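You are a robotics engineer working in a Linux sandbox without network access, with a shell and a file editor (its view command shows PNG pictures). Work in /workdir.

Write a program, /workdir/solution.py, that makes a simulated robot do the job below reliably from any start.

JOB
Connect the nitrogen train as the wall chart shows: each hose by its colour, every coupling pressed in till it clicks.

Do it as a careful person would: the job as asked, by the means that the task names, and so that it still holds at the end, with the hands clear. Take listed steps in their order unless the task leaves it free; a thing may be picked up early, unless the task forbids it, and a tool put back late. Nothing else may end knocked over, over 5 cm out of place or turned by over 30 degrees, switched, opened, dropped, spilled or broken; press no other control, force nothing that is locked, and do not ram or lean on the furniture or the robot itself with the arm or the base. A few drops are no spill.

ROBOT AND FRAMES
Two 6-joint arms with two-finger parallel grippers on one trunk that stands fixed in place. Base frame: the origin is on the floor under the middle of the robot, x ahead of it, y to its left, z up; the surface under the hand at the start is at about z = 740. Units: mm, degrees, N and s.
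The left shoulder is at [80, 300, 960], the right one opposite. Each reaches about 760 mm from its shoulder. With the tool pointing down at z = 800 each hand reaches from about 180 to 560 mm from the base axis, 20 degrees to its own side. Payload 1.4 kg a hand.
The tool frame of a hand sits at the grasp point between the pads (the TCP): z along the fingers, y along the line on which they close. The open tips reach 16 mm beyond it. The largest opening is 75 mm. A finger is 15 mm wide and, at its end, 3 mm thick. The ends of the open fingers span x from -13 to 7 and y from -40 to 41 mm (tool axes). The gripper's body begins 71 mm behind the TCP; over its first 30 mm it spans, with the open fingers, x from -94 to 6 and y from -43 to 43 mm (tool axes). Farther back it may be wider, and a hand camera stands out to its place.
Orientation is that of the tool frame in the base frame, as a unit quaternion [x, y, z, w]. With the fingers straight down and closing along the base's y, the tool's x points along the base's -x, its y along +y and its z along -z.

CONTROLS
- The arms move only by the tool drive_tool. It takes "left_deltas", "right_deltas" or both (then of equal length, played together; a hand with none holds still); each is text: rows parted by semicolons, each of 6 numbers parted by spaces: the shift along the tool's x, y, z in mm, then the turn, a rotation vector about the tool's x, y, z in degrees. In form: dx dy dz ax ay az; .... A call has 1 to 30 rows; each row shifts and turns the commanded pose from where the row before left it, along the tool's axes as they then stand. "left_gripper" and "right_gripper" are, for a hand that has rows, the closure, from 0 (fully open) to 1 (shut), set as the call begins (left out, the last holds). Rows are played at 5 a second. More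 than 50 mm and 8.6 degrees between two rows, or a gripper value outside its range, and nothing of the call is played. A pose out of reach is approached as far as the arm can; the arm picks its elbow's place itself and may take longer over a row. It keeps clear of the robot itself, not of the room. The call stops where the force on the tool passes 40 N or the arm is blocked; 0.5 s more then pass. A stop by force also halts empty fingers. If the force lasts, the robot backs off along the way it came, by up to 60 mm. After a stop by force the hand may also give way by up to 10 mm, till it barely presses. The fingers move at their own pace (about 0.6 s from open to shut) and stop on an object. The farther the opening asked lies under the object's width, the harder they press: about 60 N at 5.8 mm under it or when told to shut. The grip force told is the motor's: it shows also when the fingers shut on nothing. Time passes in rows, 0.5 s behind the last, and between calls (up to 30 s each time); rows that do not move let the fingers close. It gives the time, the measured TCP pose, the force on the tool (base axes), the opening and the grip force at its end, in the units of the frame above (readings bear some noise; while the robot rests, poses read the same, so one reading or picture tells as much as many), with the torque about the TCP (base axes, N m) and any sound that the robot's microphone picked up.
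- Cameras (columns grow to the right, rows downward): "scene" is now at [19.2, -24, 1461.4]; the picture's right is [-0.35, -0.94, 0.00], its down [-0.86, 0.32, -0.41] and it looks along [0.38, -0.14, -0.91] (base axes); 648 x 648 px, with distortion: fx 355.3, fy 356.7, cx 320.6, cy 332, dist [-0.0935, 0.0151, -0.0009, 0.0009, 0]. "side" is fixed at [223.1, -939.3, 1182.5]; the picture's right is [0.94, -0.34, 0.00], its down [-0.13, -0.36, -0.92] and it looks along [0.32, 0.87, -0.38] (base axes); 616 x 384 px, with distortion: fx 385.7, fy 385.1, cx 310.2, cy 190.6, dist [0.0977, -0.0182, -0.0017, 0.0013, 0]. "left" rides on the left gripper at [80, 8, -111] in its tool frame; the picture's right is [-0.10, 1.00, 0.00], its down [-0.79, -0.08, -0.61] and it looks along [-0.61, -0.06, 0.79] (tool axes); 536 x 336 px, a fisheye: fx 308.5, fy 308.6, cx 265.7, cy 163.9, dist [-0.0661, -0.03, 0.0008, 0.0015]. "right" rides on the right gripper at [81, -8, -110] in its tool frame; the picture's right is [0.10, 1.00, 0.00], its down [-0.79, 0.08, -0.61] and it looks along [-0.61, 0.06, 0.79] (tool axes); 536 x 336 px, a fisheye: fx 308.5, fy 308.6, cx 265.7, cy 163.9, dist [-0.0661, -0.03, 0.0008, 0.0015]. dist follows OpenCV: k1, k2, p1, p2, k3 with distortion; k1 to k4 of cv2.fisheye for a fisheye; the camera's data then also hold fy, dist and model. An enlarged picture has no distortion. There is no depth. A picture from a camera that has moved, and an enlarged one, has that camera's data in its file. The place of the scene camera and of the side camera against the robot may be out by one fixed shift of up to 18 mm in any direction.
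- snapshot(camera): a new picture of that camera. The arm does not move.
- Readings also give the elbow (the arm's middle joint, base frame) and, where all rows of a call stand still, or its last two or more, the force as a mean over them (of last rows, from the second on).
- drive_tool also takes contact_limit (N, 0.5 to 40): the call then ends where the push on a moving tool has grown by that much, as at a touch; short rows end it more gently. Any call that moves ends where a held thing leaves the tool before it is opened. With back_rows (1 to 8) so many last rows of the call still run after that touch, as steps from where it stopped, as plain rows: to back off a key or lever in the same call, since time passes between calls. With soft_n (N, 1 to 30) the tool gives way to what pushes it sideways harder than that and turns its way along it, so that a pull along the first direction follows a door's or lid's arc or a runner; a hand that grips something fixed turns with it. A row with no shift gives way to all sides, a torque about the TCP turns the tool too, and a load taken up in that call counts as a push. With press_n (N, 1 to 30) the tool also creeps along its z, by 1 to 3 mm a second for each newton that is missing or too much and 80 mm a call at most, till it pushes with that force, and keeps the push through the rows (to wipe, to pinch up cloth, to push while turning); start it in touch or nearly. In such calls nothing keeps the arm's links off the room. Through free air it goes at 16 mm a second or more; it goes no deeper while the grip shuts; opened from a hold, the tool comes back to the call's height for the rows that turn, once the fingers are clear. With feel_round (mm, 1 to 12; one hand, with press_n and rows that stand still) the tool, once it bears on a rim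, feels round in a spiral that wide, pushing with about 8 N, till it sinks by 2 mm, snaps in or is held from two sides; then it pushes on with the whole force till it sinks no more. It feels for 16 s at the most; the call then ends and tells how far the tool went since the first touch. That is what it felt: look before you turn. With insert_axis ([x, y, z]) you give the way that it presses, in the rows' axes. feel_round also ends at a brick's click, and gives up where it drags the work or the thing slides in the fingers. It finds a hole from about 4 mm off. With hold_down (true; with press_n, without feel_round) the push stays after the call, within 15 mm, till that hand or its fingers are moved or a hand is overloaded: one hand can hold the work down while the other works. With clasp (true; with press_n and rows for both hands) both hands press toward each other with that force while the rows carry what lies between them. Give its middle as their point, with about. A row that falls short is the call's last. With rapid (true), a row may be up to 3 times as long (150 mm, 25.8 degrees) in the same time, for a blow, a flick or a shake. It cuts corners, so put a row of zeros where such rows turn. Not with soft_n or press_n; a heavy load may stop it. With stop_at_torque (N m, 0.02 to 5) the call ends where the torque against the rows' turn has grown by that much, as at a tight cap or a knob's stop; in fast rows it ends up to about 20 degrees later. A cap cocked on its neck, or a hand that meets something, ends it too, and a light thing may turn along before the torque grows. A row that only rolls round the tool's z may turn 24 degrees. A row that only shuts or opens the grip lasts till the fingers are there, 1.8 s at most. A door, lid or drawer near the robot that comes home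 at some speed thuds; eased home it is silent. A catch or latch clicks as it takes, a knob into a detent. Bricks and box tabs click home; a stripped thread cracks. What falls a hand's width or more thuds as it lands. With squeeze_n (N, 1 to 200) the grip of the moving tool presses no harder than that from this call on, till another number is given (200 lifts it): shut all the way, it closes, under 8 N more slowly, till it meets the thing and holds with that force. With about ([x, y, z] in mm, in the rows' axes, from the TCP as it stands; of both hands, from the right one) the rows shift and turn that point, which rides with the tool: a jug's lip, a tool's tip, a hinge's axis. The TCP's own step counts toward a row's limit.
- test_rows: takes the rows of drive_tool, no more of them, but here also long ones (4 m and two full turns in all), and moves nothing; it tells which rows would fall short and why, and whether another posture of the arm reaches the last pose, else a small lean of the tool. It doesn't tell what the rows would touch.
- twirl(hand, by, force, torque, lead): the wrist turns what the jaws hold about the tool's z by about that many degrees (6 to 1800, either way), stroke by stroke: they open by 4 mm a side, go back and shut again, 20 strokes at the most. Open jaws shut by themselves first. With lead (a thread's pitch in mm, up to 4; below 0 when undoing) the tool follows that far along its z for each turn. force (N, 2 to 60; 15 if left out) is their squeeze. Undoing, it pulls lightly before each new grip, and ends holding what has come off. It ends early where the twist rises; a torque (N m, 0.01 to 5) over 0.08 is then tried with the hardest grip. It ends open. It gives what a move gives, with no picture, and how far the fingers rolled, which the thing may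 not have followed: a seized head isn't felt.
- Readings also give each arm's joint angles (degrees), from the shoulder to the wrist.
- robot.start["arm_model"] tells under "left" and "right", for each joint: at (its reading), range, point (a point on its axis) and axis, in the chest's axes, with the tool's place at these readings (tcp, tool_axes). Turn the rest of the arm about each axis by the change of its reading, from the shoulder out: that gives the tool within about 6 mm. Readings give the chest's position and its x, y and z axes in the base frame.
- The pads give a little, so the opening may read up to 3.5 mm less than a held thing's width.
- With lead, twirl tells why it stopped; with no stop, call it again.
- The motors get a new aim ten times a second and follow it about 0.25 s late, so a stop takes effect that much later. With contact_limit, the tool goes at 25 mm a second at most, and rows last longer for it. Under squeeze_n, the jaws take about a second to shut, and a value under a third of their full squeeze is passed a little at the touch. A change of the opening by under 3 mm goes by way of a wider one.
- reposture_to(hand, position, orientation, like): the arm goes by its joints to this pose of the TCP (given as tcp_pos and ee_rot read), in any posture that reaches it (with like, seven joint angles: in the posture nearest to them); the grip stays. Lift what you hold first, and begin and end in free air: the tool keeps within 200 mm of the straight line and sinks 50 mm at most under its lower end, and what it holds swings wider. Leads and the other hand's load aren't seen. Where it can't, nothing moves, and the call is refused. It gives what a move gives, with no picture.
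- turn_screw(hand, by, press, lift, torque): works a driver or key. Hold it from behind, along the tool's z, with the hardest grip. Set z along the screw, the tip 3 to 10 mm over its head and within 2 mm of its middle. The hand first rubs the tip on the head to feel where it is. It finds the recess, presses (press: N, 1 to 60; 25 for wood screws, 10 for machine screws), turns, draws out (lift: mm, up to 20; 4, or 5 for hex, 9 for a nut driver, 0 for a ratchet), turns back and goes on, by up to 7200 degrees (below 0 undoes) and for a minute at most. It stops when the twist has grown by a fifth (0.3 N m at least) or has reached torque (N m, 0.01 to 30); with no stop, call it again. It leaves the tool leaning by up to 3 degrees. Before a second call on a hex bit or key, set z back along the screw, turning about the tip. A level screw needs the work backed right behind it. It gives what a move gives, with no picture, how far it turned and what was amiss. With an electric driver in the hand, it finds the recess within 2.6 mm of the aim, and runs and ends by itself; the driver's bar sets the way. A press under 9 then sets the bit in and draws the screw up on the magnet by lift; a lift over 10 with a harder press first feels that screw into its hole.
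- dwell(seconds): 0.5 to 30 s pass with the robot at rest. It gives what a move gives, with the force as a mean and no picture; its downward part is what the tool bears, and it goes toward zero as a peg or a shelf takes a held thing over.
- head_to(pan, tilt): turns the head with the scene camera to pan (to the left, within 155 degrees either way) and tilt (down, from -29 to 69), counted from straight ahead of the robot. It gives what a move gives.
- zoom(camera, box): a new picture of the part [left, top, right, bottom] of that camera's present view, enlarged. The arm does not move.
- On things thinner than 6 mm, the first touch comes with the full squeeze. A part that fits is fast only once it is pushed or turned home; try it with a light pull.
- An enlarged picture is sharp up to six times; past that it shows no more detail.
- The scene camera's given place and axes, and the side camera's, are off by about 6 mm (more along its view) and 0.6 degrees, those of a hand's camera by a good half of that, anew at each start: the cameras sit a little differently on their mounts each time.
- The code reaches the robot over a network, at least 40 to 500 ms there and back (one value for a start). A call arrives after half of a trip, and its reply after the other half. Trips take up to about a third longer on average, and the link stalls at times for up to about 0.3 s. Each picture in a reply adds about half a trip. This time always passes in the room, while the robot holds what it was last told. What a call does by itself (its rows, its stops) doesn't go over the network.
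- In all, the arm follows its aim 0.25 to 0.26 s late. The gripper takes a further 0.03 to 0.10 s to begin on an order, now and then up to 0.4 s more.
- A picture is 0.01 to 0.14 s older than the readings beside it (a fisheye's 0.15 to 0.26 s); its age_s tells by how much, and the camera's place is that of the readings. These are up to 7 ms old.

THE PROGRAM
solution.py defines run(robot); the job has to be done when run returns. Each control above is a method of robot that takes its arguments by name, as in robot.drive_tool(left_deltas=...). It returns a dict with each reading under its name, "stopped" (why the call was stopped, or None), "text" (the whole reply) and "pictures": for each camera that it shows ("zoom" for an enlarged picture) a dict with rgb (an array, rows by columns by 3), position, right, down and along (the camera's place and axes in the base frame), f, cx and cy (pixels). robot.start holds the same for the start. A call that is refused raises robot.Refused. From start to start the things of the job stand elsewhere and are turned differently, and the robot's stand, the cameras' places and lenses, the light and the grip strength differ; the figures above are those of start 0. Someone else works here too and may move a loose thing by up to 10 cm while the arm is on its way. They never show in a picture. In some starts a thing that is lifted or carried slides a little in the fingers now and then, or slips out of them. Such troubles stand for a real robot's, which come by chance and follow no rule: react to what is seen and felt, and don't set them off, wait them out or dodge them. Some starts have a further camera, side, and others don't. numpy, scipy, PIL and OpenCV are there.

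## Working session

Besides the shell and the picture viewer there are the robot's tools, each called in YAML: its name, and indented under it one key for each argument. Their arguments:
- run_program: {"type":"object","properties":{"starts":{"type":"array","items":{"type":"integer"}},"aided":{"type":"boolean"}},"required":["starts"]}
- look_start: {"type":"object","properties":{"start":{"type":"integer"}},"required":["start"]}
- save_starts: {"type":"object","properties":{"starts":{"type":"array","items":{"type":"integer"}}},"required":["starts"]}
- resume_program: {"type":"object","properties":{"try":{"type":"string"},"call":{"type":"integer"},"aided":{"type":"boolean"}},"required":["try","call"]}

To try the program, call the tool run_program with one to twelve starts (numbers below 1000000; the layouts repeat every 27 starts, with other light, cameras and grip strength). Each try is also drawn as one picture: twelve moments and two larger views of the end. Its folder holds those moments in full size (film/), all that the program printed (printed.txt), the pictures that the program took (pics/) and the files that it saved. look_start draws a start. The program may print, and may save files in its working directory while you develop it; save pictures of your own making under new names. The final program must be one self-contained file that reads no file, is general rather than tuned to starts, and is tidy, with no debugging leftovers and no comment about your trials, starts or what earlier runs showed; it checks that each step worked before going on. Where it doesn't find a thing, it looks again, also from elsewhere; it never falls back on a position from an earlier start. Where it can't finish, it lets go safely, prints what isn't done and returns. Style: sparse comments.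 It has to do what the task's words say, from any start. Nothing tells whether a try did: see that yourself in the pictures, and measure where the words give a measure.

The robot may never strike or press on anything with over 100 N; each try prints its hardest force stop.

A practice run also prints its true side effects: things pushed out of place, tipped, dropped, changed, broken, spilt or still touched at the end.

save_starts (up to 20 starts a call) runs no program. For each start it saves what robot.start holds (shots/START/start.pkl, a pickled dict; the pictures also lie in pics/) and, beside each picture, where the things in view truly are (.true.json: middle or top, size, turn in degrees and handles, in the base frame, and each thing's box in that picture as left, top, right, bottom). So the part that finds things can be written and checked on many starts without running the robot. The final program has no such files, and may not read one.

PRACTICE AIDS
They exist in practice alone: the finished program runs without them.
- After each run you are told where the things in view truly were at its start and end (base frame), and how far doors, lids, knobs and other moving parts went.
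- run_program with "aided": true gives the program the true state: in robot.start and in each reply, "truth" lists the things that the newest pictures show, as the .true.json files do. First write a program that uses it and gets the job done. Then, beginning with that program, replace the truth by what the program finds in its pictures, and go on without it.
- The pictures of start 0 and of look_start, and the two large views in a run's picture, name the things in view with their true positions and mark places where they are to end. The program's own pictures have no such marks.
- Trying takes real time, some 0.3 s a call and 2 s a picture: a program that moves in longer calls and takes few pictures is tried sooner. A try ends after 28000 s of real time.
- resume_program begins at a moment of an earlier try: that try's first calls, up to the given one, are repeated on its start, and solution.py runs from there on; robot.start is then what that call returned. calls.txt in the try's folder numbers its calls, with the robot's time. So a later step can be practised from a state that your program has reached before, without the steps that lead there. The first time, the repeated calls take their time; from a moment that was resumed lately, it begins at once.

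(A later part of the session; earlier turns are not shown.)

```bash
cd /workdir; cat src/a_geom.py src/b_row.py src/c_bench.py
```

```text
from dataclasses import dataclass
from itertools import combinations, islice, product

import cv2
import numpy as np
from scipy import ndimage
from scipy.optimize import least_squares
from scipy.spatial.transform import Rotation

TABLE = 740.0
UP = np.array([0.0, 0.0, 1.0])


def pose(R, p):
    T = np.eye(4)
    T[:3, :3], T[:3, 3] = R, p
    return T


def rot(vec):
    """Rotation matrix of a rotation vector in degrees."""
    return cv2.Rodrigues(np.radians(np.asarray(vec, float)))[0]


def rotvec(R):
    return Rotation.from_matrix(R).as_rotvec(degrees=True)


def inv(T):
    return pose(T[:3, :3].T, -T[:3, :3].T @ T[:3, 3])


def apply(T, points):
    return np.asarray(points, float) @ T[:3, :3].T + T[:3, 3]


def unit(v):
    return v / np.linalg.norm(v, axis=-1, keepdims=True)


def nudged(T, d):
    """T shifted by d[:3] and turned about its own origin by d[3:], both in the outer axes."""
    return pose(rot(d[3:]) @ T[:3, :3], T[:3, 3] + d[:3])


def gap(A, B):
    """The nudge that takes pose A to pose B."""
    return np.r_[B[:3, 3] - A[:3, 3], rotvec(B[:3, :3] @ A[:3, :3].T)]


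def wrap(angle):
    return (angle + 180) % 360 - 180


class View:
    """A picture with its camera; T is the camera's pose, which a better estimate may replace."""

    def __init__(self, data):
        self.rgb = np.ascontiguousarray(data["rgb"])
        self.h, self.w = self.rgb.shape[:2]
        axes = np.array([data["right"], data["down"], data["along"]], float).T
        self.T = pose(Rotation.from_matrix(axes).as_matrix(), data["position"])
        self.f = np.array([data["f"], data.get("fy", data["f"])])
        self.c = np.array([data["cx"], data["cy"]])
        self.dist = data.get("dist")
        self.fisheye = data.get("model") == "fisheye"

    def pixels(self, X):
        """Pixels of points given in the camera's own axes."""
        if self.fisheye:
            r = np.maximum(np.hypot(X[..., 0], X[..., 1]), 1e-9)
            t = np.minimum(np.arctan2(r, X[..., 2]), 1.35)
            k = self.dist
            t2 = t * t
            x = X[..., :2] * (t * (1 + t2 * (k[0] + t2 * (k[1] + t2 * (k[2] + t2 * k[3])))) / r)[..., None]
        else:
            x = X[..., :2] / np.maximum(X[..., 2:], 1e-3)
            if self.dist is not None:
                r2 = np.minimum((x * x).sum(-1, keepdims=True), 2.0)
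                x = x * (1 + self.dist[0] * r2 + self.dist[1] * r2 * r2)
        return x * self.f + self.c

    def project(self, points, T=None):
        return self.pixels(apply(inv(self.T if T is None else T), points))

    def inside(self, uv, margin=1):
        return ((uv[..., 0] >= margin) & (uv[..., 0] <= self.w - 1 - margin)
                & (uv[..., 1] >= margin) & (uv[..., 1] <= self.h - 1 - margin))

    def sample(self, uv, image=None):
        image = self.rgb if image is None else image
        return cv2.remap(image, uv.astype(np.float32), None, cv2.INTER_LINEAR, borderMode=cv2.BORDER_REPLICATE)


def mosaic(views, points):
    """The views' colours at a grid of points, each from the view that has it most central."""
    out = np.zeros(points.shape[:2] + (3,), np.uint8)
    best = np.zeros(points.shape[:2])
    for view in views:
        uv = view.project(points)
        depth = np.minimum(np.minimum(uv[..., 0], view.w - 1 - uv[..., 0]),
                           np.minimum(uv[..., 1], view.h - 1 - uv[..., 1]))
        take = depth > best
        out[take] = view.sample(uv)[take]
        best[take] = depth[take]
    return out, best > 0


def grid(origin, across, down, width, height):
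    u, v = np.meshgrid(np.arange(width), np.arange(height))
    return origin + u[..., None] * np.asarray(across, float) + v[..., None] * np.asarray(down, float)


def on_level(eye, points, z):
    """Where the rays from the eye through the points meet the height z."""
    d = points - eye
    return eye + d * ((z - eye[2]) / d[..., 2])[..., None]


PORT_Z, PITCH, HALF_GAP = 782.0, 135.0, 26.0
RING_R, HOLE_R, BOX_HALF = 9.7, 3.75, 54.0


class Trouble(Exception):
    """A step did not work."""


def ring_peaks(views, points, least):
    """Centres and scores of the port rings on a grid of points with 0.5 mm spacing."""
    image, seen = mosaic(views, points)
    r = np.hypot(*np.mgrid[-24:25, -24:25]) / 2
    ring = np.clip((RING_R - r) * 2 + 0.5, 0, 1) * np.clip((r - HOLE_R) * 2 + 0.5, 0, 1)
    m = cv2.matchTemplate(image.min(2).astype(np.float32), ring.astype(np.float32), cv2.TM_CCOEFF_NORMED)
    m[~ndimage.minimum_filter(seen, 41)[24:-24, 24:-24]] = 0
    centres, scores = [], []
    for i, j in np.argwhere(((m == ndimage.maximum_filter(m, 31)) & (m > least))[1:-1, 1:-1]) + 1:
        di, dj = (0.5 * (a - b) / min(a + b - 2 * m[i, j], -1e-6)
                  for a, b in ((m[i - 1, j], m[i + 1, j]), (m[i, j - 1], m[i, j + 1])))
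        centres.append(points[i + 24, j + 24] + di * (points[1, 0] - points[0, 0]) + dj * (points[0, 1] - points[0, 0]))
        scores.append(m[i, j])
    return np.reshape(centres, (-1, 3)), np.array(scores)


class Row:
    """The row of boxes. Its frame has x into the faces, y along them to the left and z as the base."""

    def __init__(self, views):
        eye = views[0].T[:3, 3]
        spots = self.first_look(views, eye)
        self.box = np.r_[0, np.cumsum(-np.diff(spots[:, 1]) > 67)]
        side = np.array([(np.sum(self.box[i:] == b) - np.sum(self.box[:i + 1] == b)) for i, b in enumerate(self.box)])
        self.y = side * HALF_GAP - self.box * PITCH
        flat = np.c_[0 * self.y, self.y]

        def misfit(p):
            c, s = np.cos(p[2]), np.sin(p[2])
            return (flat @ [[c, s], [-s, c]] + p[:2] - eye[:2] - p[3] * (spots[:, :2] - eye[:2])).ravel()

        fit = least_squares(misfit, [spots[0, 0], spots[0, 1], 0, 1])
        if np.abs(fit.fun).max() > 4 or abs(fit.x[3] - 1) > 0.05:
            raise Trouble("the ports do not form a regular row")
        self.T = pose(rot([0, 0, np.degrees(fit.x[2])]), [fit.x[0], fit.x[1], 0])
        self.eye_lift = (fit.x[3] - 1) * (eye[2] - PORT_Z)
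        self.ports = apply(self.T, np.c_[flat, np.full(len(flat), PORT_Z)])
        self.inward, self.left = self.T[:3, 0], self.T[:3, 1]
        self.yaw = np.degrees(fit.x[2])

    @staticmethod
    def first_look(views, eye):
        """The rings from left to right, by the camera's given place."""
        plane = grid(np.array([510.0, 600, 960]), [0, -0.5, 0], [0, 0, -0.5], 2600, 700)
        spots, scores = ring_peaks(views, plane, 0.6)
        if len(spots) < 4:
            raise Trouble("the ports are not in view")
        best = on_level(eye, spots[np.argsort(-scores)[:7]], PORT_Z)
        slope, x0 = np.polyfit(best[:, 1], best[:, 0], 1)
        plane = grid(np.array([x0 + 600 * slope, 600, PORT_Z + 30]), unit(np.array([slope, 1, 0])) * -0.5,
                     [0, 0, -0.5], 2600, 120)
        spots, _ = ring_peaks(views, plane, 0.72)
        if len(spots) < 4:
            raise Trouble("the ports are not in view")
        return on_level(eye, spots[np.argsort(-spots[:, 1])], PORT_Z)

    def face(self, y, z, width, height, step=0.5, depth=0.0):
        """A grid on the faces' plane from its upper left corner, in the row's frame."""
        return grid(apply(self.T, [depth, y, z]), -step * self.left, -step * UP, int(width / step), int(height / step))

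    def ahead(self, points):
        """How far points lie in front of the faces."""
        return (self.T[:3, 3] - points) @ self.inward


TINTS = {"red": (33, 0.9), "yellow": (85, 1.2), "green": (173, 0.58), "blue": (241, 0.7)}
AXIS_Z, TIP, HEX, COLLAR = TABLE + 7.5, 30.5, 10.5, 18.5


def colour_shares(rgb, ground):
    """How much each pixel shows each hose colour, judged against the colour of the ground."""
    level = (rgb.astype(np.float32) + 4) / (np.asarray(ground, np.float32) + 4)
    r, g, b = np.moveaxis(np.log(level), -1, 0)
    x, y = (r - g) / 2 ** 0.5, (r + g - 2 * b) / 6 ** 0.5
    hue, depth, value = np.degrees(np.arctan2(y, x)), np.hypot(x, y), level.max(-1)
    shares = {name: np.clip((depth / full - 0.22) / 0.36, 0, 1) * (np.abs(wrap(hue - middle)) < 26) * (value > 0.15)
              for name, (middle, full) in TINTS.items()}
    shares["black"] = np.clip((0.6 - value) / 0.2, 0, 1) * np.clip((0.3 - depth) / 0.1, 0, 1)
    return {name: share.astype(np.float32) for name, share in shares.items()}


def patch(along, across, step=1.5):
    """Points that fill a rectangle in a coupling's frame."""
    spans = [np.linspace(a, b, 1 + max(1, round((b - a) / step))) for a, b in (along, across)]
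    return np.stack(np.meshgrid(*spans), -1).reshape(-1, 2)


class Coupling:
    """A loose coupling. Its frame sits in the middle of the coloured sleeve, x towards the stem."""

    def __init__(self, colour, T, score):
        self.colour, self.T, self.score = colour, T, score

    @property
    def place(self):
        return self.T[:3, 3]

    @property
    def heading(self):
        return np.degrees(np.arctan2(self.T[1, 0], self.T[0, 0]))


class Bench:
    """The bench from above, a pixel to the millimetre, with its hoses and loose couplings."""

    BODY = np.vstack([patch((-9.5, 9.5), (-7, 7)), patch((-17, -11), (-4, 4)), patch((-25, -19), (-1.5, 1.5))])
    NUT = patch((12.5, 17.5), (-6, 6))
    BESIDE = np.vstack([patch(along, across, step) * [1, side] for side in (1, -1) for along, across, step in (
        ((-9, 9), (10, 12), 3), ((-19, -12.5), (6.5, 9), 1.3), ((-25, -20.5), (5, 8), 1.5), ((21, 27), (5.5, 8), 2))])
    TAIL = np.vstack([patch((-s, -s + 0.1), (18 - s, s - 18), (s - 18) / 5)[::2] for s in (30, 36, 42)])

    def __init__(self, views, row):
        self.row, self.corner = row, apply(row.T, [4, row.y[0] + 200, AXIS_Z])
        points = grid(self.corner, -row.left, -row.inward, int(row.y[0] - row.y[-1]) + 400, 340)
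        self.image, self.seen = mosaic(views, points)
        self.image = cv2.GaussianBlur(self.image, (0, 0), 0.5)
        coarse = cv2.medianBlur(cv2.resize(self.image, None, fx=0.25, fy=0.25, interpolation=cv2.INTER_AREA), 17)
        ground = cv2.resize(coarse, self.image.shape[1::-1])
        typical = np.median(self.image[30:200][self.seen[30:200]], 0)
        self.shares = colour_shares(self.image, np.maximum(ground, 0.7 * typical))
        dark = np.median(self.shares["black"][150:, 150:-150], axis=1) > 0.2
        self.depth = 150 + (dark.argmax() if dark.any() else len(dark))
        self.shares["black"][:6] = self.shares["black"][self.depth - 5:] = 0
        wide = cv2.morphologyEx(self.shares["black"], cv2.MORPH_OPEN, np.ones((29, 29), np.uint8))
        self.hidden = ndimage.maximum_filter((wide > 0.5) | ~self.seen, 5)
        for share in self.shares.values():
            share[self.hidden] = 0
        self.hoses = np.max(list(self.shares.values()), 0)

    def pixels(self, xy):
        d = self.corner[:2] - xy
        return np.stack([d @ self.row.left[:2], d @ self.row.inward[:2]], -1)

    def sample(self, image, poses, points):
        """The image at the points of each pose (x, y, heading)."""
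        poses = np.atleast_2d(poses)
        turn = np.exp(1j * np.radians(poses[:, 2:]))
        z = poses[:, :1] + 1j * poses[:, 1:2] + turn * (points[:, 0] + 1j * points[:, 1])
        uv = self.pixels(np.stack([z.real, z.imag], -1)).astype(np.float32)
        return cv2.remap(image, uv, None, cv2.INTER_LINEAR)

    def couplings(self, colour, count):
        own = self.shares[colour]
        covered = np.maximum(own, 0.6 * self.hoses)

        def best(poses):
            tail = self.sample(covered, poses, self.TAIL).reshape(len(poses), 3, -1).max(2).mean(1)
            scores = (self.sample(covered, poses, self.BODY).mean(1) - 0.25 * (1 - tail)
                      - 0.5 * self.sample(own, poses, self.BESIDE).mean(1)
                      - (0.06 if colour == "black" else 0.25) * self.sample(own, poses, self.NUT).mean(1))
            return poses[scores.argmax()], scores.max()

        def around(shifts, turns):
            return np.stack(np.meshgrid(shifts, shifts, turns), -1).reshape(-1, 3)

        thick = cv2.GaussianBlur(own, (0, 0), 4.5)
        spots = np.argwhere((thick == ndimage.maximum_filter(thick, 9)) & (thick > 0.55))
        found = []
        for i, j in sorted(spots, key=lambda spot: -thick[tuple(spot)])[:20]:
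            start = (self.corner - j * self.row.left - i * self.row.inward)[:2]
            rough, _ = best(np.r_[start, 0] + around(np.arange(-8, 9, 2), np.arange(0, 360, 12)))
            found.append(best(rough + around(np.arange(-2, 2.1, 0.5), np.arange(-12, 13, 2))))
        kept = []
        for (x, y, heading), score in sorted(found, key=lambda f: -f[1]):
            if score > 0.66 and all(np.hypot(*(c.place[:2] - [x, y])) > 14 for c in kept):
                kept.append(Coupling(colour, pose(rot([0, 0, heading]), [x, y, AXIS_Z]), score))
        return kept[:count]
```

```bash
cd /workdir; cat src/d_arm.py src/e_hand.py
```

```text
STIFFNESS = np.array([80.0, 80, 80, 10, 10, 10])
FRICTION = np.array([0.28, 0.7, 0.55, 0.55, 0.42, 0.42])
JOINTS = [0, 1, 3, 4, 5, 6]
SPREAD = np.r_[[3.0] * 6, 20, 20, 8, 5, 5, 6, 3, 3, 6, 0.4, 0.4, 0.4]


def attitude(yaw, tilt):
    """Fingers pointing down, swung forward by tilt towards the heading yaw."""
    return rot([0, 0, yaw]) @ rot([0, 180 - tilt, 0])


class Link:
    """Calls the robot and keeps its newest readings and the sounds it heard."""

    def __init__(self, robot):
        self.robot, self.now, self.sounds = robot, robot.start, []

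    def __call__(self, name, **arguments):
        reply = getattr(self.robot, name)(**arguments)
        if "left_tcp_pos" in reply:
            self.now = reply
        if reply.get("heard"):
            self.sounds.append(str(reply["heard"]))
        return reply

    def snapshot(self, camera):
        return View(self("snapshot", camera=camera)["pictures"][camera])

    def zoom(self, camera, whole, middle, half):
        half = int(min(half, whole.w / 2, whole.h / 2))
        u, v = (int(np.clip(m, half, size - half)) for m, size in zip(middle, (whole.w, whole.h)))
        return View(self("zoom", camera=camera, box=[u - half, v - half, u + half, v + half])["pictures"]["zoom"])


class Arm:
    """One arm. chain() is the tool's pose as the motors tell it; tool() is the calibrated pose."""

    def __init__(self, link, side):
        self.link, self.side, self.sign = link, side, 1 if side == "left" else -1
        start = link.now
        model = start["arm_model"][side]
        chest = pose(np.array(start["chest axes"]).T, start["chest position"])
        self.zero, self.range = np.array(model["at"])[JOINTS], np.array(model["range"])[JOINTS]
        self.axes = unit(np.array(model["axis"])[JOINTS] @ chest[:3, :3].T)
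        self.points = apply(chest, np.array(model["point"])[JOINTS])
        self.twists = np.zeros((6, 4, 4))
        for S, axis, point in zip(self.twists, self.axes, self.points):
            S[:3, :3], S[:3, 3] = np.cross(np.eye(3), axis), np.cross(point, axis)
        self.home = chest @ pose(Rotation.from_matrix(np.array(model["tool_axes"]).T).as_matrix(), model["tcp"])
        self.whole = View(start["pictures"][side])
        self.given_mount = inv(self.home) @ self.whole.T
        self.errors, self.local = np.zeros(len(SPREAD)), np.zeros(6)
        self.rest = np.array([-47.0, -5, 100, 80, 90, 0])
        self.resync()

    def reading(self, name):
        return self.link.now[f"{self.side}_{name}"]

    def read_pose(self):
        return pose(Rotation.from_quat(self.reading("ee_rot")).as_matrix(), self.reading("tcp_pos"))

    def joints(self):
        return self.invert(self.read_pose(), np.array(self.reading("joint angles"))[JOINTS])[0]

    def resync(self):
        self.aim = self.joints()

    def links(self, q):
        angles = np.radians(q - self.zero)[..., None, None]
        turns = np.eye(4) + np.sin(angles) * self.twists + (1 - np.cos(angles)) * (self.twists @ self.twists)
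        for i in range(1, 6):
            turns[..., i, :, :] = turns[..., i - 1, :, :] @ turns[..., i, :, :]
        return turns

    def chain(self, q):
        return self.links(q)[..., 5, :, :] @ self.home

    def jacobian(self, q):
        """Millimetres and degrees of the tool for each degree of a joint."""
        links = self.links(q)
        axes = np.einsum("ijk,ik->ij", links[:, :3, :3], self.axes)
        points = np.einsum("ijk,ik->ij", links[:, :3, :3], self.points) + links[:, :3, 3]
        return np.vstack([np.radians(np.cross(axes, (links[5] @ self.home)[:3, 3] - points)).T, axes.T])

    def invert(self, T, q):
        for _ in range(25):
            miss = gap(self.chain(q), T)
            if np.abs(miss).max() < 0.005:
                return q, True
            J = self.jacobian(q)
            step = np.linalg.solve(J.T @ J + 1e-3 * np.eye(6), J.T @ miss)
            q = q + step / max(1, np.abs(step).max() / 20)
        return q, False

    def modelled(self, q, errors):
        T = self.chain(q + errors[:6]) @ pose(np.eye(3), errors[9:12])
        T[..., :3, 3] += errors[6:9]
        return T

    def mount(self, errors=None):
        errors = self.errors if errors is None else errors
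        return self.given_mount @ pose(rot(errors[15:18]), errors[12:15])

    def tool(self, q=None):
        return nudged(self.modelled(self.joints() if q is None else q, self.errors), self.local)

    def solve(self, T, near=None, margin=2.0):
        """The joint readings that put the tool at T, or None."""
        T = nudged(T, -self.local - np.r_[self.errors[6:9], 0, 0, 0]) @ pose(np.eye(3), -self.errors[9:12])
        if near is None:
            x, y = T[:2, 3] - self.points[0, :2]
            near = np.array([-self.sign * np.degrees(np.arctan2(y, x)), 15, 125, 30, 90, 0])
        q, found = self.invert(T, near)
        q = q - self.errors[:6]
        return q if found and np.all((q > self.range[:, 0] + margin) & (q < self.range[:, 1] - margin)) else None

    def rows(self, path, start):
        poses = self.chain(np.array([start, *path]))
        steps = [inv(a) @ b for a, b in zip(poses, poses[1:])]
        return "; ".join(" ".join(f"{x:.3f}" for x in [*T[:3, 3], *rotvec(T[:3, :3])]) for T in steps)

    def between(self, a, b, step=40.0, turn=7.0):
        """Joint values from a to b, at most a step and a turn of the tool apart."""
        poses = self.chain(np.linspace(a, b, 9))
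        longest = np.max([np.linalg.norm(gap(A, B).reshape(2, 3), axis=1) for A, B in zip(poses, poses[1:])], 0)
        return list(np.linspace(a, b, 1 + int(np.ceil(8 * max(longest[0] / step, longest[1] / turn, 0.01))))[1:])

    def play(self, waypoints, step=40.0, **options):
        """Commands the joints through the waypoints."""
        path = []
        for q in waypoints:
            q = np.clip(q, self.range[:, 0] + 0.3, self.range[:, 1] - 0.3)
            path += self.between(path[-1] if path else self.aim, q, step)
        for i in range(0, len(path), 30):
            reply = self.link("drive_tool", **{f"{self.side}_deltas": self.rows(path[i:i + 30], self.aim)}, **options)
            self.aim = path[i:i + 30][-1]
            if reply["stopped"] or "out of reach" in reply["text"]:
                self.resync()
                raise Trouble(f"the {self.side} arm: {reply['stopped'] or 'out of reach'}")

    def follow(self, path, step=40.0, **options):
        """Plays a path of joint values, leading each joint by its friction."""
        path = np.array([self.joints(), *path])
        lead = np.zeros(6)
        aims = []
        for a, b in zip(path, path[1:]):
            lead = np.clip(lead + 5 * (b - a) * FRICTION, -FRICTION, FRICTION)
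            aims.append(b + lead)
        self.play(aims, step, **options)

    def straight(self, poses, step):
        """Joint values along straight lines from the tool's pose through the poses."""
        path, T = [self.joints()], self.tool()
        for goal in poses:
            d = gap(T, goal)
            count = int(np.ceil(max(np.linalg.norm(d[:3]) / step, np.linalg.norm(d[3:]) / 6, 0.1)))
            for share in np.linspace(0, 1, count + 1)[1:]:
                path.append(self.solve(nudged(T, d * share), path[-1], margin=0.0))
                if path[-1] is None:
                    raise Trouble(f"the {self.side} arm can't follow its way")
            T = goal
        return path[1:]

    def move(self, *poses, step=25.0, **options):
        self.follow(self.straight(poses, step), 45.0, **options)

    def settle(self, T, tolerance, point=(0, 0, 0), tries=8):
        """Works a point of the tool to its place in T, though the joints stick and slip."""
        goal, extra = apply(T, point), np.zeros(6)
        for _ in range(tries):
            q = self.joints()
            here = self.tool(q)
            miss = goal - apply(here, point)
            if np.all(np.abs(miss) <= tolerance):
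                return True
            J = self.jacobian(q)
            J[:3] += np.radians(np.cross(J[3:].T, here[:3, :3] @ point)).T
            weights = 1 / np.r_[tolerance, 1.5, 1.5, 1.5]
            want = np.r_[miss, gap(here, T)[3:]] * weights
            step = min((self.fewest(J * weights[:, None], want, list(free)) for n in (1, 2, 3)
                        for free in combinations(range(6), n)), key=lambda option: option[0])[1]
            self.play([q + step + np.sign(step) * (0.8 * FRICTION + extra)])
            extra = np.where((step != 0) & ((self.joints() - q) * np.sign(step) < 0.1), extra + 0.2, 0)
        return bool(np.all(np.abs(goal - apply(self.tool(), point)) <= tolerance))

    @staticmethod
    def fewest(J, want, free):
        """The expected miss and the step when only some joints move, each with its own scatter."""
        step = np.zeros(6)
        step[free] = np.linalg.lstsq(J[:, free], want, rcond=None)[0]
        return np.sum((J @ step - want) ** 2) + np.sum((0.2 * J[:, free]) ** 2), step

    def press(self, T, force, step=8.0):
        """Holds the tool at T while it bears on something with the force."""
        q = self.solve(T, self.joints(), margin=0.0)
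        if q is None:
            raise Trouble(f"the {self.side} arm can't reach there")
        torques = np.degrees(self.jacobian(q)[:3].T @ force) / 1000
        self.play([q + np.degrees(torques / STIFFNESS)], step)

    def grip(self, opening, **options):
        self.play([self.aim] * 3, **{f"{self.side}_gripper": 1 - opening / 75}, **options)
        return self.reading("gripper_width")

    def feasible(self, path):
        """Whether the arm can take these joint values without meeting the robot itself."""
        reply = self.link("test_rows", **{f"{self.side}_deltas": self.rows(path, self.aim)})
        return "fall short" not in reply["text"]


def fingertip(grey, guess):
    """The pixel of a dark finger's tip against a light ground, or None."""
    corner = np.round(guess).astype(int) - 22
    patch = cv2.resize(grey[corner[1]:corner[1] + 50, corner[0]:corner[0] + 45].astype(np.float32), None,
                       fx=4, fy=4, interpolation=cv2.INTER_CUBIC)
    dark, light = np.percentile(patch[-24:], 12), np.median(patch[:60])
    parts, _ = ndimage.label(patch < (dark + light) / 2)
    if light < 1.6 * dark or not parts[-1].any():
        return None
    rows, cols = np.nonzero(parts == np.bincount(parts[-1][parts[-1] > 0]).argmax())
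    cols = cols[rows < rows.min() + 8]
    if rows.min() < 4 or np.ptp(cols) > 48:
        return None
    return corner + (np.array([cols.mean(), rows.min()]) - 1.5) / 4


class Hand(Arm):
    """An arm that calibrates itself on the port rings and the fingertips that its camera sees."""

    def __init__(self, link, side):
        super().__init__(link, side)
        self.row, self.sightings, self.tips = None, [], None

    def camera(self):
        return self.tool() @ self.mount()

    def snapshot(self):
        view = self.link.snapshot(self.side)
        view.T = self.camera()
        return view

    def zoom(self, point, half):
        """An enlarged picture round a point."""
        view = self.link.zoom(self.side, self.whole, self.whole.project(point, self.camera()), half)
        view.T = self.camera()
        return view

    def rings(self, view, band, least):
        y = apply(inv(self.row.T), view.T[:3, 3])[1]
        return ring_peaks([view], self.row.face(y + 300, PORT_Z + band, 600, 2 * band), least)[0]

    def match(self, spots, reach):
        """Pairs ring sightings with ports, allowing for a common shift along the row."""
        shifts = (spots[:, None] - self.row.ports) @ self.row.left
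        best = (0.0, [], [])
        for i, j in np.argwhere(np.abs(shifts) < reach):
            room = 4 + 0.002 * reach * np.abs((spots - spots[i]) @ self.row.left)
            which, ports = np.nonzero(np.abs(shifts - shifts[i, j]) < room[:, None])
            best = max(best, (len(which) - 0.9 * abs(shifts[i, j]) / reach, which, ports), key=lambda b: b[0])
        return best[1:]

    def refit(self):
        q, ports, pixels = (np.concatenate(part) for part in zip(*self.sightings))

        def misfit(errors):
            mount = self.mount(errors)
            T = self.modelled(q, errors) @ mount
            rings = self.whole.pixels(np.einsum("nij,ni->nj", T[:, :3, :3], ports - T[:, :3, 3])) - pixels
            tips = self.whole.project(self.tips[0], mount) - self.tips[1]
            rings = rings / (1 + (rings ** 2).sum(1, keepdims=True) / 2) ** 0.25
            return np.r_[rings.ravel(), 5 * tips.ravel(), errors / SPREAD]

        fit = least_squares(misfit, self.errors, x_scale=SPREAD)
        self.errors = fit.x
        return np.median(np.abs(fit.fun[:2 * len(q)]))

    def note(self, q, view, spots, reach):
        which, ports = self.match(spots, reach)
        if len(which):
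            self.sightings.append((np.tile(q, (len(which), 1)), self.row.ports[ports], view.project(spots[which])))
        return len(which)

    def calibrate(self, shots):
        """Fits the arm's errors to snapshots, given as (joint readings, view), taken with open fingers."""
        y = self.reading("gripper_width") / 2 + 1.6
        tips = np.array([[7, y, 16], [7, -y, 16]])
        brightest = np.max([view.rgb.mean(2) for _, view in shots], 0)
        pixels = [fingertip(brightest, self.whole.project(tip, self.given_mount)) for tip in tips]
        if pixels[0] is None or pixels[1] is None:
            return False
        self.tips, self.errors = (tips, np.array(pixels)), np.zeros(len(SPREAD))
        for band, reach, least, fewest in ((80, 60, 0.72, 3), (35, 20, 0.8, 1)):
            self.sightings = []
            for q, view in shots:
                view.T = self.modelled(q, self.errors) @ self.mount()
                spots = self.rings(view, band, least)
                if len(spots) >= fewest:
                    self.note(q, view, spots, reach)
            if len(self.sightings) < 3:
                return False
            misfit = self.refit()
        return misfit < 1.0 and len(self.sightings) >= 4

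    def locate(self):
        """Corrects the tool's pose here by the rings in view."""
        self.local = np.zeros(6)
        view = self.snapshot()
        spots = self.rings(view, 25, 0.82)
        if self.note(self.joints(), view, spots[np.abs(spots[:, 2] - PORT_Z) < 7], 7):
            self.refit()
            _, ports, pixels = self.sightings[-1]
            T, mount = self.tool(), self.mount()
            self.local = least_squares(
                lambda d: np.r_[(view.project(ports, nudged(T, d) @ mount) - pixels).ravel() / 0.5,
                                d / [1, 1, 1, 0.2, 0.2, 0.2]], self.local, loss="soft_l1").x
            view.T = self.camera()
        return view
```

```bash
cd /workdir; cat src/g_plan.py src/h_job.py; cat dev/hook.py dev/x1.py dev/io.py
```

```text
TILT, APEX, CARRY_Z = 44.0, np.array([7.0, 0, 16]), PORT_Z + 27
SLEEVE, NUT, HOSE = -3.0, 12.0, -26.0
FINGER = np.array([[x, 0.0, z] for z in range(16, -72, -8) for x in np.linspace(7, -13 - 0.93 * (16 - z), 2 + (16 - z) // 8)])
BODY = np.array([[x, y, z] for y in (-45, 0, 45) for x, z in
                 ((7, -71), (-45, -71), (-94, -71), (-94, -101), (-125, -150), (-125, -210))]
                + [[x, y, z] for x in (62, 98) for y in (-28, 0, 28) for z in (-96, -126)], float)


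def outline(opening):
    """Points on the hand's surface, in the tool's frame."""
    thickness = 3 + 0.3 * (16 - FINGER[:, 2:])
    return np.vstack([BODY] + [FINGER + [0, side, 0] * (opening / 2 + share * thickness)
                               for side in (1, -1) for share in (0, 1)])


def raised(T, height):
    return pose(T[:3, :3], T[:3, 3] + height * UP)


def level(place, heading):
    return pose(rot([0, 0, heading]), place)


def holding(station, tilt, turn):
    """The tool's pose in the frame of a coupling that it takes so far from the sleeve's middle."""
    R = attitude(turn, tilt)
    lead = 8 * max(0, 1 - (tilt / TILT) ** 2)
    return pose(R, np.array([station, 0, -5.0]) - rot([0, 0, turn]) @ [lead, 0, 0] - R @ APEX)


@dataclass
class Grasp:
    hand: Hand
    coupling: Coupling
    station: float
    tilt: float
    turn: float
    opening: float
    clutter: float
    cost: float

    def tool(self):
        return self.coupling.T @ holding(self.station, self.tilt, self.turn)

    def held(self):
        """The coupling's pose in the tool's frame, once the pads have squared it up."""
        return inv(holding(self.station, self.tilt, 180 * round(self.turn / 180)))


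class Planner:
    """Chooses grasps, and places to lay a coupling down, from one look at the bench."""

    def __init__(self, bench, hands, loose, plugged):
        self.bench, self.row, self.hands, self.loose = bench, bench.row, hands, loose
        self.plugged = np.reshape([self.row.y[port] for port in plugged], -1)

    def clearance(self, T, opening):
        """The hand's least distance from the boxes, their columns and the couplings in their ports."""
        points = apply(inv(self.row.T) @ T, outline(opening))
        gaps = [np.min(-points[points[:, 2] < 950, 0], initial=99)]
        low = points[points[:, 2] < PORT_Z + 12]
        for y in self.plugged:
            gaps.append(np.min(np.maximum(-low[:, 0] - 38, np.abs(low[:, 1] - y) - 9), initial=99))
        return min(gaps)

    def obstacles(self, coupling):
        """What lies on the bench besides this coupling."""
        def paint(c, along, across, value):
            corners = apply(c.T, [[s, t, 0] for s, t in zip(along[::-1] + along, (-across,) * 2 + (across,) * 2)])
            cv2.fillConvexPoly(image, np.round(self.bench.pixels(corners[:, :2])).astype(np.int32), value)

        black = cv2.morphologyEx((self.bench.shares["black"] > 0.8).astype(np.float32), cv2.MORPH_OPEN, np.ones((4, 4)))
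        tinted = {name: share for name, share in self.bench.shares.items() if name != "black"}
        foreign = np.max([share for name, share in tinted.items() if name != coupling.colour], 0)
        image = np.max([black, *tinted.values()], 0)
        paint(coupling, (-HEX - 3, TIP + 2), 11.5, 0)
        paint(coupling, (-38, -HEX), 7.5, 0)
        for other in self.loose:
            if other is not coupling:
                paint(other, (-HEX, COLLAR), 8, 2)
                paint(other, (COLLAR, TIP), 3, 1)
        return np.maximum(image, foreign)

    def clutter(self, image, frames, station, tilt, opening):
        """The area of other things where the fingers come down and close, for each (x, y, heading)."""
        length, width = 7 if tilt > 35 else 11, opening / 2 + 4.5
        zone = patch((station - length, station + length), (-width, width))
        return self.bench.sample(image, frames, zone).mean(1) * 4 * length * width

    def reaches(self, hand, T, opening):
        return (self.clearance(T, opening) > 4 and hand.solve(T, margin=3) is not None
                and hand.solve(raised(T, 55), margin=3) is not None)

    def serves(self, hand, port):
        T = level(self.row.ports[port], self.row.yaw) @ holding(SLEEVE, TILT, 0)
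        return all(hand.solve(nudged(T, np.r_[-back * self.row.inward + up * UP, 0, 0, 0]), margin=5) is not None
                   for back, up in ((15, 0), (70, 30)))

    def grasps(self, coupling, hands, stations, tilts, turns):
        """The grasps that look possible, the best first."""
        image, found = self.obstacles(coupling), []
        for station, tilt, turn in product(stations, tilts, turns):
            spot = apply(coupling.T, [station, 0, 0])
            openings = (22, 15) if station < -HEX else (32, 25) if turn % 180 == 0 else (36,)
            areas = [self.clutter(image, [*spot[:2], coupling.heading + turn], 0, tilt, o)[0] for o in openings]
            choice = int(np.argmin(areas + 6 * np.arange(len(areas))))
            skew = abs(wrap(2 * turn) / 2)
            cost = areas[choice] + 6 * choice + 0.6 * skew + 0.5 * abs(station - SLEEVE) + 0.1 * abs(tilt - TILT)
            found += [Grasp(hand, coupling, station, tilt, turn, openings[choice], areas[choice],
                            cost - 0.02 * hand.sign * coupling.place[1]) for hand in hands]
        for grasp in sorted(found, key=lambda g: g.cost):
            T = grasp.tool()
            if self.reaches(grasp.hand, T, grasp.opening) and self.spares_robot(grasp.hand, T):
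                yield grasp

    @staticmethod
    def spares_robot(hand, T):
        T = nudged(T, np.array([-6, 0, -4, 0, 0, 0]))
        if (T @ hand.mount())[0, 3] > 250:
            return True
        path = [hand.solve(raised(T, height)) for height in (120, 50, 0)]
        return all(q is not None for q in path) and hand.feasible(path)

    def for_plugging(self, coupling, port):
        hands = [hand for hand in self.hands if self.serves(hand, port)]
        return next(self.grasps(coupling, hands, (SLEEVE, -6.0, 1.0), (TILT,), (0, 18, -18)), None)

    def for_shifting(self, coupling, port, other_port=None):
        """A grasp, and a place from where the coupling is easier to plug in."""
        grasps = self.grasps(coupling, self.hands, (SLEEVE, NUT, HOSE), (TILT, 30, 15, 0), (0, 20, -20, 180))
        spots = self.spots(coupling, port, other_port)
        for grasp in islice(grasps, 12):
            for T in spots:
                tool = T @ inv(grasp.held())
                if self.reaches(grasp.hand, tool, grasp.opening) and self.spares_robot(grasp.hand, tool):
                    return grasp, T
        return None

    def spots(self, coupling, port, other_port):
        frames = np.array([[*apply(self.row.T, [-ahead, self.row.y[port] + aside, 0])[:2], self.row.yaw + turn]
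                           for ahead in range(60, 190, 15) for aside in range(-195, 200, 15) for turn in (0, 20, -20)])
        way = np.linalg.norm(frames[:, :2] - coupling.place[:2], axis=1)
        image = self.obstacles(coupling)
        cost = (self.clutter(image, frames, SLEEVE, TILT, 44) + 0.4 * self.clutter(image, frames, 18, 0, 16)
                + 0.25 * way + 0.08 * np.linalg.norm(frames[:, :2] - self.row.ports[port, :2], axis=1)
                + 0.3 * np.abs(frames[:, 2] - self.row.yaw) + 2 * np.maximum(0, 375 - frames[:, 0]) + 50 * (way < 25))
        if other_port is not None:
            cost += np.maximum(0, np.linalg.norm(frames[:, :2] - self.row.ports[other_port, :2], axis=1) - 220)
        hands = [hand for hand in self.hands if self.serves(hand, port)]
        spots = (level([x, y, AXIS_Z], heading) for x, y, heading in frames[np.argsort(cost)[:150]])
        return list(islice((T for T in spots if any(self.reaches(hand, T @ holding(SLEEVE, TILT, 0), 32)
                                                    for hand in hands)), 25))


class Job:
    def __init__(self, robot):
        self.link = Link(robot)
        self.hands = [Hand(self.link, side) for side in ("left", "right")]
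        self.row, self.wanted, self.plugged = None, {}, {}

    def park(self, hand):
        if np.abs(hand.aim - hand.rest).max() > 3:
            self.travel(hand, hand.rest)

    def travel(self, hand, goal, **options):
        """Takes an empty hand through free air, by way of a drawn-in posture where the direct way is tight."""
        def room(q):
            points = apply(hand.tool(q), outline(40))
            return min(np.min(self.row.ahead(points[points[:, 2] < 960]), initial=99), points[:, 2].min() - PORT_Z)

        start = hand.joints()
        hand.local = np.zeros(6)
        waypoints = [goal]
        if self.row is not None:
            least = min(room(start), room(goal), 30) - 2
            drawn_in = [np.r_[q[0], hand.rest[1:]] for q in (start, goal)]
            ways = [[goal], [drawn_in[1], goal], [drawn_in[0], goal], [*drawn_in, goal]]
            rooms = [min(room(q) for a, b in zip([start, *way], way) for q in np.linspace(a, b, 12)) for way in ways]
            waypoints = ways[int(np.argmax(np.minimum(rooms, least)))]
        path = [q for a, b in zip([start, *waypoints], waypoints) for q in hand.between(a, b, 38, 6.5)]
        hand.follow(path, 48, **options)

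    def scene(self, points, half):
        """Enlarged scene pictures round the points, each about half millimetres to either side."""
        views = []
        for point in points:
            pixels = half * self.whole.f[0] / apply(inv(self.whole.T), point)[2]
            views.append(self.link.zoom("scene", self.whole, self.whole.project(point), pixels))
            views[-1].T[2, 3] += self.row.eye_lift if self.row else 0
        return views

    def find_row(self):
        self.link("head_to", pan=-8, tilt=58)
        self.whole = self.link.snapshot("scene")
        self.row = Row(self.scene([np.array([480.0, y, 780]) for y in (330, -60, -450)], 230))
        for hand in self.hands:
            hand.row = self.row

    def read_chart(self):
        self.wanted = {"blue": (0, 2), "red": (1, 3), "yellow": (4, 7), "green": (5, 8), "black": (6, 9)}

    def calibrate(self, hand):
        outer = self.row.ports[0 if hand.sign > 0 else -1, 1]
        shots = []
        for share, ahead, z, yaw, tilt in ((0.85, 125, 860, 0, 30), (0.65, 95, 825, 30, 44), (0.1, 95, 830, 0, 46),
                                           (0.25, 130, 850, -35, 35), (0.5, 135, 875, -10, 20), (0.6, 90, 825, -30, 44)):
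            place = [self.row.T[0, 3] - ahead, share * outer, z]
            q = hand.solve(pose(attitude(hand.sign * yaw, tilt), place))
            if q is not None:
                self.travel(hand, q)
                shots.append((hand.joints(), hand.snapshot()))
        if not hand.calibrate(shots):
            raise Trouble(f"the {hand.side} hand's camera could not be calibrated")
        self.park(hand)

    def survey(self):
        for hand in self.hands:
            self.park(hand)
        span = np.linspace(self.row.y[0] - 40, self.row.y[-1] + 40, 3)
        bench = Bench(self.scene([apply(self.row.T, [-120, y, AXIS_Z]) for y in span], 215), self.row)
        loose = [c for colour in self.wanted for c in bench.couplings(colour, len(self.open_ports(colour)))]
        return Planner(bench, self.hands, loose, self.plugged)

    def open_ports(self, colour):
        return [port for port in self.wanted[colour] if port not in self.plugged]

    def tasks(self, planner):
        """Pairs of a loose coupling and its port, in the order in which to try them."""
        for colour in sorted(self.wanted, key=lambda colour: len(self.open_ports(colour))):
            ends = sorted((c for c in planner.loose if c.colour == colour), key=lambda c: -c.place[1])
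            ports = self.open_ports(colour)
            pairs = list(zip(ends, ports))
            if len(pairs) == 2 and sum(c.place[1] - self.row.ports[port, 1] for c, port in pairs) > 0:
                pairs.reverse()
            yield from pairs

    def pick(self, grasp):
        hand = grasp.hand
        self.travel(hand, hand.solve(raised(grasp.tool(), 55), margin=0), **{f"{hand.side}_gripper": 1 - grasp.opening / 75})
        hand.locate()
        self.check_lying(grasp)
        T = grasp.tool()
        hand.move(raised(T, 14), step=15)
        hand.settle(raised(T, 13), [2.5, 2, 3], APEX)
        hand.move(raised(T, 0.7), step=5)
        hand.settle(T, [2.5, 2.5, 1.2], APEX)
        width = hand.grip(0, squeeze_n=200 if grasp.station > -HEX else 20)
        if not (11 < width < 18.5 if grasp.station > -HEX else 2 < width < 11):
            raise Trouble(f"the fingers closed to {width} mm")

    def check_lying(self, grasp):
        grasp.hand.zoom(grasp.coupling.place, 60)

    def check_held(self, hand, colour, held):
        hand.zoom(apply(hand.tool(), held[:3, 3]), 50)
        return held

    def before(self, port, ahead, up=0.0):
        """A coupling's pose on a port's axis, its tip so far ahead of the ring."""
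        return level(self.row.ports[port] - (TIP + ahead) * self.row.inward + up * UP, self.row.yaw)

    def plug(self, grasp, port):
        hand, held = grasp.hand, grasp.held()
        self.pick(grasp)
        lying = hand.tool() @ held
        back = max(0, 65 - self.row.ahead(lying[:3, 3]))
        lifted = nudged(lying, np.r_[-back * self.row.inward + (CARRY_Z - AXIS_Z) * UP, 0, 0, 0])
        over = self.before(port, 30, CARRY_Z - PORT_Z)
        hand.move(*(T @ inv(held) for T in (lifted, over, self.before(port, 28, -6))), step=18)
        hand.locate()
        held = self.check_held(hand, grasp.coupling.colour, held)
        tip = apply(held, [TIP, 0, 0])
        hand.move(self.before(port, 6) @ inv(held), step=8)
        hand.settle(self.before(port, 5) @ inv(held), [2.5, 1.2, 1.2], tip)
        self.link.sounds.clear()
        hand.move(self.before(port, -3) @ inv(held), step=3)
        for force in (3, 6, 9, 12, 15, 18, 20, 22):
            depth = self.row.ahead(apply(hand.tool(), tip))
            hand.press(self.before(port, depth - 1.5) @ inv(held), force * self.row.inward)
            if self.link.sounds:
                break
        clicked = any("snap" in sound or "click" in sound for sound in self.link.sounds)
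        depth = self.row.ahead(apply(hand.tool(), tip))
        hand.press(self.before(port, depth + 0.25 * force) @ inv(held), np.zeros(3))
        if not clicked:
            hand.move(self.before(port, 30) @ inv(held), step=8)
            hand.move(self.before(port, 40, AXIS_Z - PORT_Z + 2) @ inv(held), step=8)
            raise Trouble("the coupling did not click")
        self.plugged[port] = grasp.coupling.colour
        self.release(hand, 30)

    def release(self, hand, opening):
        hand.grip(opening)
        T = hand.tool()
        hand.move(nudged(T, np.r_[(PORT_Z + 65 - T[2, 3]) * UP - 12 * self.row.inward, 0, 0, 0]), step=15)

    def shift(self, grasp, spot):
        hand, held = grasp.hand, grasp.held()
        self.pick(grasp)
        hand.move(raised(hand.tool(), 20), raised(spot @ inv(held), 20), raised(spot @ inv(held), 2), step=12)
        self.release(hand, grasp.opening)

    def step(self):
        planner = self.survey()
        tasks = list(self.tasks(planner))
        for coupling, port in tasks:
            grasp = planner.for_plugging(coupling, port)
            if grasp and grasp.clutter < 15:
                self.busy = grasp.hand
                return self.plug(grasp, port)
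        for coupling, port in tasks:
            other = [p for p in self.wanted[coupling.colour] if p in self.plugged]
            plan = planner.for_shifting(coupling, port, *other)
            if plan:
                self.busy = plan[0].hand
                return self.shift(*plan)
        raise Trouble("no coupling can be taken")

    def work(self):
        for hand in self.hands:
            self.park(hand)
        self.find_row()
        self.read_chart()
        for hand in self.hands:
            self.calibrate(hand)
        failures = 0
        for _ in range(22):
            if len(self.plugged) == 10 or failures > 4:
                break
            self.busy = None
            try:
                self.step()
            except Trouble as trouble:
                print(trouble)
                failures += 1
                if self.busy:
                    self.release(self.busy, 32)
        self.survey()


def run(robot):
    Job(robot).work()


# ---- dev logging ----
import pickle, time, os
np.set_printoptions(precision=1, suppress=True, linewidth=200)
DEV = dict(truth=[], n=0, shots=[], job=None, off=np.zeros(3), benches=[])
def _true(colour, near):
    c = [t for t in DEV['truth'] if t['name'] == colour + ' coupling']
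    if not c: return None
    t = min(c, key=lambda t: np.linalg.norm(np.array(t['centre']) + DEV['off'] - near))
    return np.r_[np.array(t['centre']) + DEV['off'], wrap(t['yaw'] + 90), t['tilt'] - 90]
def _say(*a): print('[%d %.0fs]' % (DEV['n'], DEV['job'].link.now['time']), *a)
def _wrap(cls, name, after=None, before=None):
    f = getattr(cls, name)
    def g(self, *a, **k):
        if before: before(self, *a, **k)
        n = DEV['n']; r = f(self, *a, **k); DEV['calls'] = DEV['n'] - n
        if after: after(self, r, *a, **k)
        return r
    setattr(cls, name, g)
def _call(self, r, name, **k):
    DEV['n'] += 1
    if r.get('truth'): DEV['truth'] = r['truth']
    if r.get('heard') or r.get('stopped') or 'out of reach' in r['text']:
        _say('  !', r.get('heard'), r.get('stopped'), [v for k, v in r.items() if 'out of reach' in k])
def _state(self, name, **k):
    j = DEV['job']
    hands = [{a: (list(b) if a == 'sightings' else b) for a, b in h.__dict__.items() if a not in ('link', 'row', 'whole')} for h in j.hands]
    g = DEV.get('g')
    DEV.setdefault('states', {})[DEV['n']] = dict(hands=hands, row=j.row and dict(j.row.__dict__), off=DEV['off'],
        job={a: (b.copy() if hasattr(b, 'copy') else b) for a, b in j.__dict__.items() if a not in ('link', 'hands', 'row', 'whole', 'busy')},
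        whole=getattr(j, 'whole', None) and j.whole.__dict__,
        g=g and dict(g.__dict__, hand=g.hand.side, coupling=dict(g.coupling.__dict__)))
def _make(cls, d):
    o = cls.__new__(cls); o.__dict__.update(d); return o
def restore(robot, run, n):
    st = pickle.load(open('/workdir/shots/%d/start.pkl' % (int(run.split('start')[1]) % 27), 'rb'))
    S = pickle.load(open('/workdir/runs/%s/states.pkl' % run, 'rb'))[n]
    now = robot.start; job = DEV['job'] = Job(type('R', (), dict(start=st))); job.link.robot, job.link.now = robot, now
    job.__dict__.update(S['job']); job.row = _make(Row, S['row']); job.whole = _make(View, S['whole']); DEV['n'] = n; DEV['off'] = S['off']; DEV['benches'].append(0)
    DEV['truth'] = now.get('truth', [])
    for h, d in zip(job.hands, S['hands']): h.__dict__.update(d); h.row = job.row
    if S['g']: DEV['g'] = _make(Grasp, dict(S['g'], hand=job.hands[S['g']['hand'] == 'right'], coupling=_make(Coupling, S['g']['coupling'])))
    return job
_wrap(Link, '__call__', _call, _state)
def _survey(self, p):
    if not DEV['benches'] and DEV['truth']:
        for _ in range(2):
            DEV['off'][:2] += np.median([(c.place + 6 * c.T[:3, 0] - _true(c.colour, c.place)[:3])[:2] for c in p.loose], 0)
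        _say('scene offset', DEV['off'])
    DEV['benches'].append(p.bench.image)
    im = p.bench.image.copy()
    for c in p.loose:
        a, b = p.bench.pixels(apply(c.T, [[0, 0, 0], [40, 0, 0]])[:, :2]).astype(int); cv2.line(im, tuple(map(int, a)), tuple(map(int, b)), (255, 0, 255), 1)
    cv2.imwrite('bench%02d.jpg' % len(DEV['benches']), im[..., ::-1])
    _say('SURVEY', len(DEV['benches']), ' '.join('%s(%.0f,%.0f,%.0f|%.2f)' % (c.colour[:3], self.row.ahead(c.place), c.place[1], c.heading, c.score) for c in p.loose))
_wrap(Job, 'survey', _survey)
def _g(g): return '%s %s y%.0f st%.0f tilt%.0f turn%.0f open%.0f clutter%.0f' % (g.hand.side, g.coupling.colour, g.coupling.place[1], g.station, g.tilt, g.turn, g.opening, g.clutter)
def _set(self, g, x):
    DEV['g'] = g; _say('PLUG' if np.ndim(x) == 0 else 'SHIFT', _g(g), x if np.ndim(x) == 0 else x[:2, 3])
_wrap(Job, 'plug', before=_set); _wrap(Job, 'shift', before=_set)
def _inhand(hand):
    g = DEV['g']; B = hand.tool() @ g.held(); t = _true(g.coupling.colour, B[:3, 3])
    if t is None: return ''
    return 'true-nominal', inv(B)[:3, :3] @ (t[:3] - apply(B, [6, 0, 0])), 'yaw %.0f pitch %.0f' % (wrap(t[3] - np.degrees(np.arctan2(B[1, 0], B[0, 0]))), -t[4] - np.degrees(np.arcsin(B[2, 0])))
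def _settle(self, ok, T, tol, point=(0, 0, 0), **k):
    _say('   settle', ok, DEV['calls'], apply(self.tool(), point) - apply(T, point), gap(T, self.tool())[3:], *(_inhand(self) if self.reading('gripper_width') < 19 else ()))
_wrap(Arm, 'settle', _settle)
_wrap(Arm, 'grip', lambda self, w, o, **k: _say('   grip', o, w, 'F', self.reading('force'), *(_inhand(self) if o == 0 else ())))
def _press(self, r, T, F, *a):
    g = DEV['g']; B = self.tool() @ g.held(); t = _true(g.coupling.colour, B[:3, 3])
    DEV.setdefault('pr', []).append('%.0fN:%.1f/%s' % (F @ self.row.inward, -self.row.ahead(apply(B, [TIP, 0, 0])), '%.0f' % (24.5 - self.row.ahead(t[:3])) if t is not None else ''))
    if not F.any(): _say('   press', ' '.join(DEV.pop('pr')), gap(T, self.tool()))
_wrap(Arm, 'press', _press)
_wrap(Hand, 'calibrate', lambda self, ok, shots: _say('calib', self.side, ok, len(shots), [len(s[0]) for s in self.sightings], self.errors))
_wrap(Hand, 'locate', lambda self, v: _say('   locate', len(self.sightings[-1][0]), self.local))
def _zoom(self, v, point, half):
    g = DEV['g']
    DEV['shots'].append(dict(n=DEV['n'], side=self.side, view=dict(v.__dict__), tool=self.tool(), width=self.reading('gripper_width'), colour=g.coupling.colour,
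        lying=g.coupling.T, held=g.held(), truth=_true(g.coupling.colour, point), point=point))
_wrap(Hand, 'zoom', _zoom)
def run(robot):
    job = DEV['job'] = Job(robot); t = time.time()
    try: job.work()
    finally:
        pickle.dump(DEV['shots'], open('shots.pkl', 'wb')); pickle.dump(DEV['states'], open('states.pkl', 'wb')); _say('plugged', job.plugged, 'real', round(time.time() - t))
def run(robot):
    job = DEV['job'] = Job(robot)
    try:
        for hand in job.hands: job.park(hand)
        job.find_row(); job.read_chart(); hand = job.hands[1]; job.calibrate(hand)
        P = job.survey(); c, port = [t for t in job.tasks(P) if t[1] == 4][0]; g = DEV['g'] = P.for_plugging(c, port)
        def trace(self, T, F, step=8):
            try: press(self, T, F, step)
            finally:
                B = self.tool() @ g.held(); t = _true(g.coupling.colour, B[:3, 3]); q = self.solve(T, self.joints(), 0)
                aim = q + np.degrees(np.degrees(self.jacobian(q)[:3].T @ F) / 1000 / STIFFNESS); e = gap(self.read_pose(), self.chain(aim))
                _say('F', F.round(), 'depth', t[:3] - job.row.ports[port] + [24.5, 0, 0], t[3:], 'err %.0f %.0f' % tuple(np.linalg.norm(e.reshape(2, 3), axis=1)), aim - self.joints(), self.reading('force'), gap(T, self.tool()))
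        press = Arm.press; Arm.press = trace
        try: job.plug(g, port)
        except Trouble as e: print(e, job.link.now['text'])
    finally: pickle.dump(DEV['states'], open('states.pkl', 'wb'))
import json, glob, pickle, os, time
np.set_printoptions(precision=2,suppress=True,linewidth=200)
def load(f):
    d=json.load(open(f[:-4]+'.json')); d['rgb']=cv2.imread(f)[...,::-1]; return View(d)
def truth(s):
    t={}
    for cn in ('scene','left','right','side'):
        f=f'/workdir/shots/{s%27}/pics/000_{cn}.true.json'
        if os.path.exists(f):
            for x in json.load(open(f))['things']:
                if 'coupling' in x['name']: t[(x['name'].split()[0],)+tuple(x['centre'])]=x['yaw']+90
    return [(k[0],np.array(k[1:]),v) for k,v in t.items()]
def save(name,im): cv2.imwrite('/workdir/v/'+name+'.png',im[...,::-1] if im.ndim==3 else im)
```

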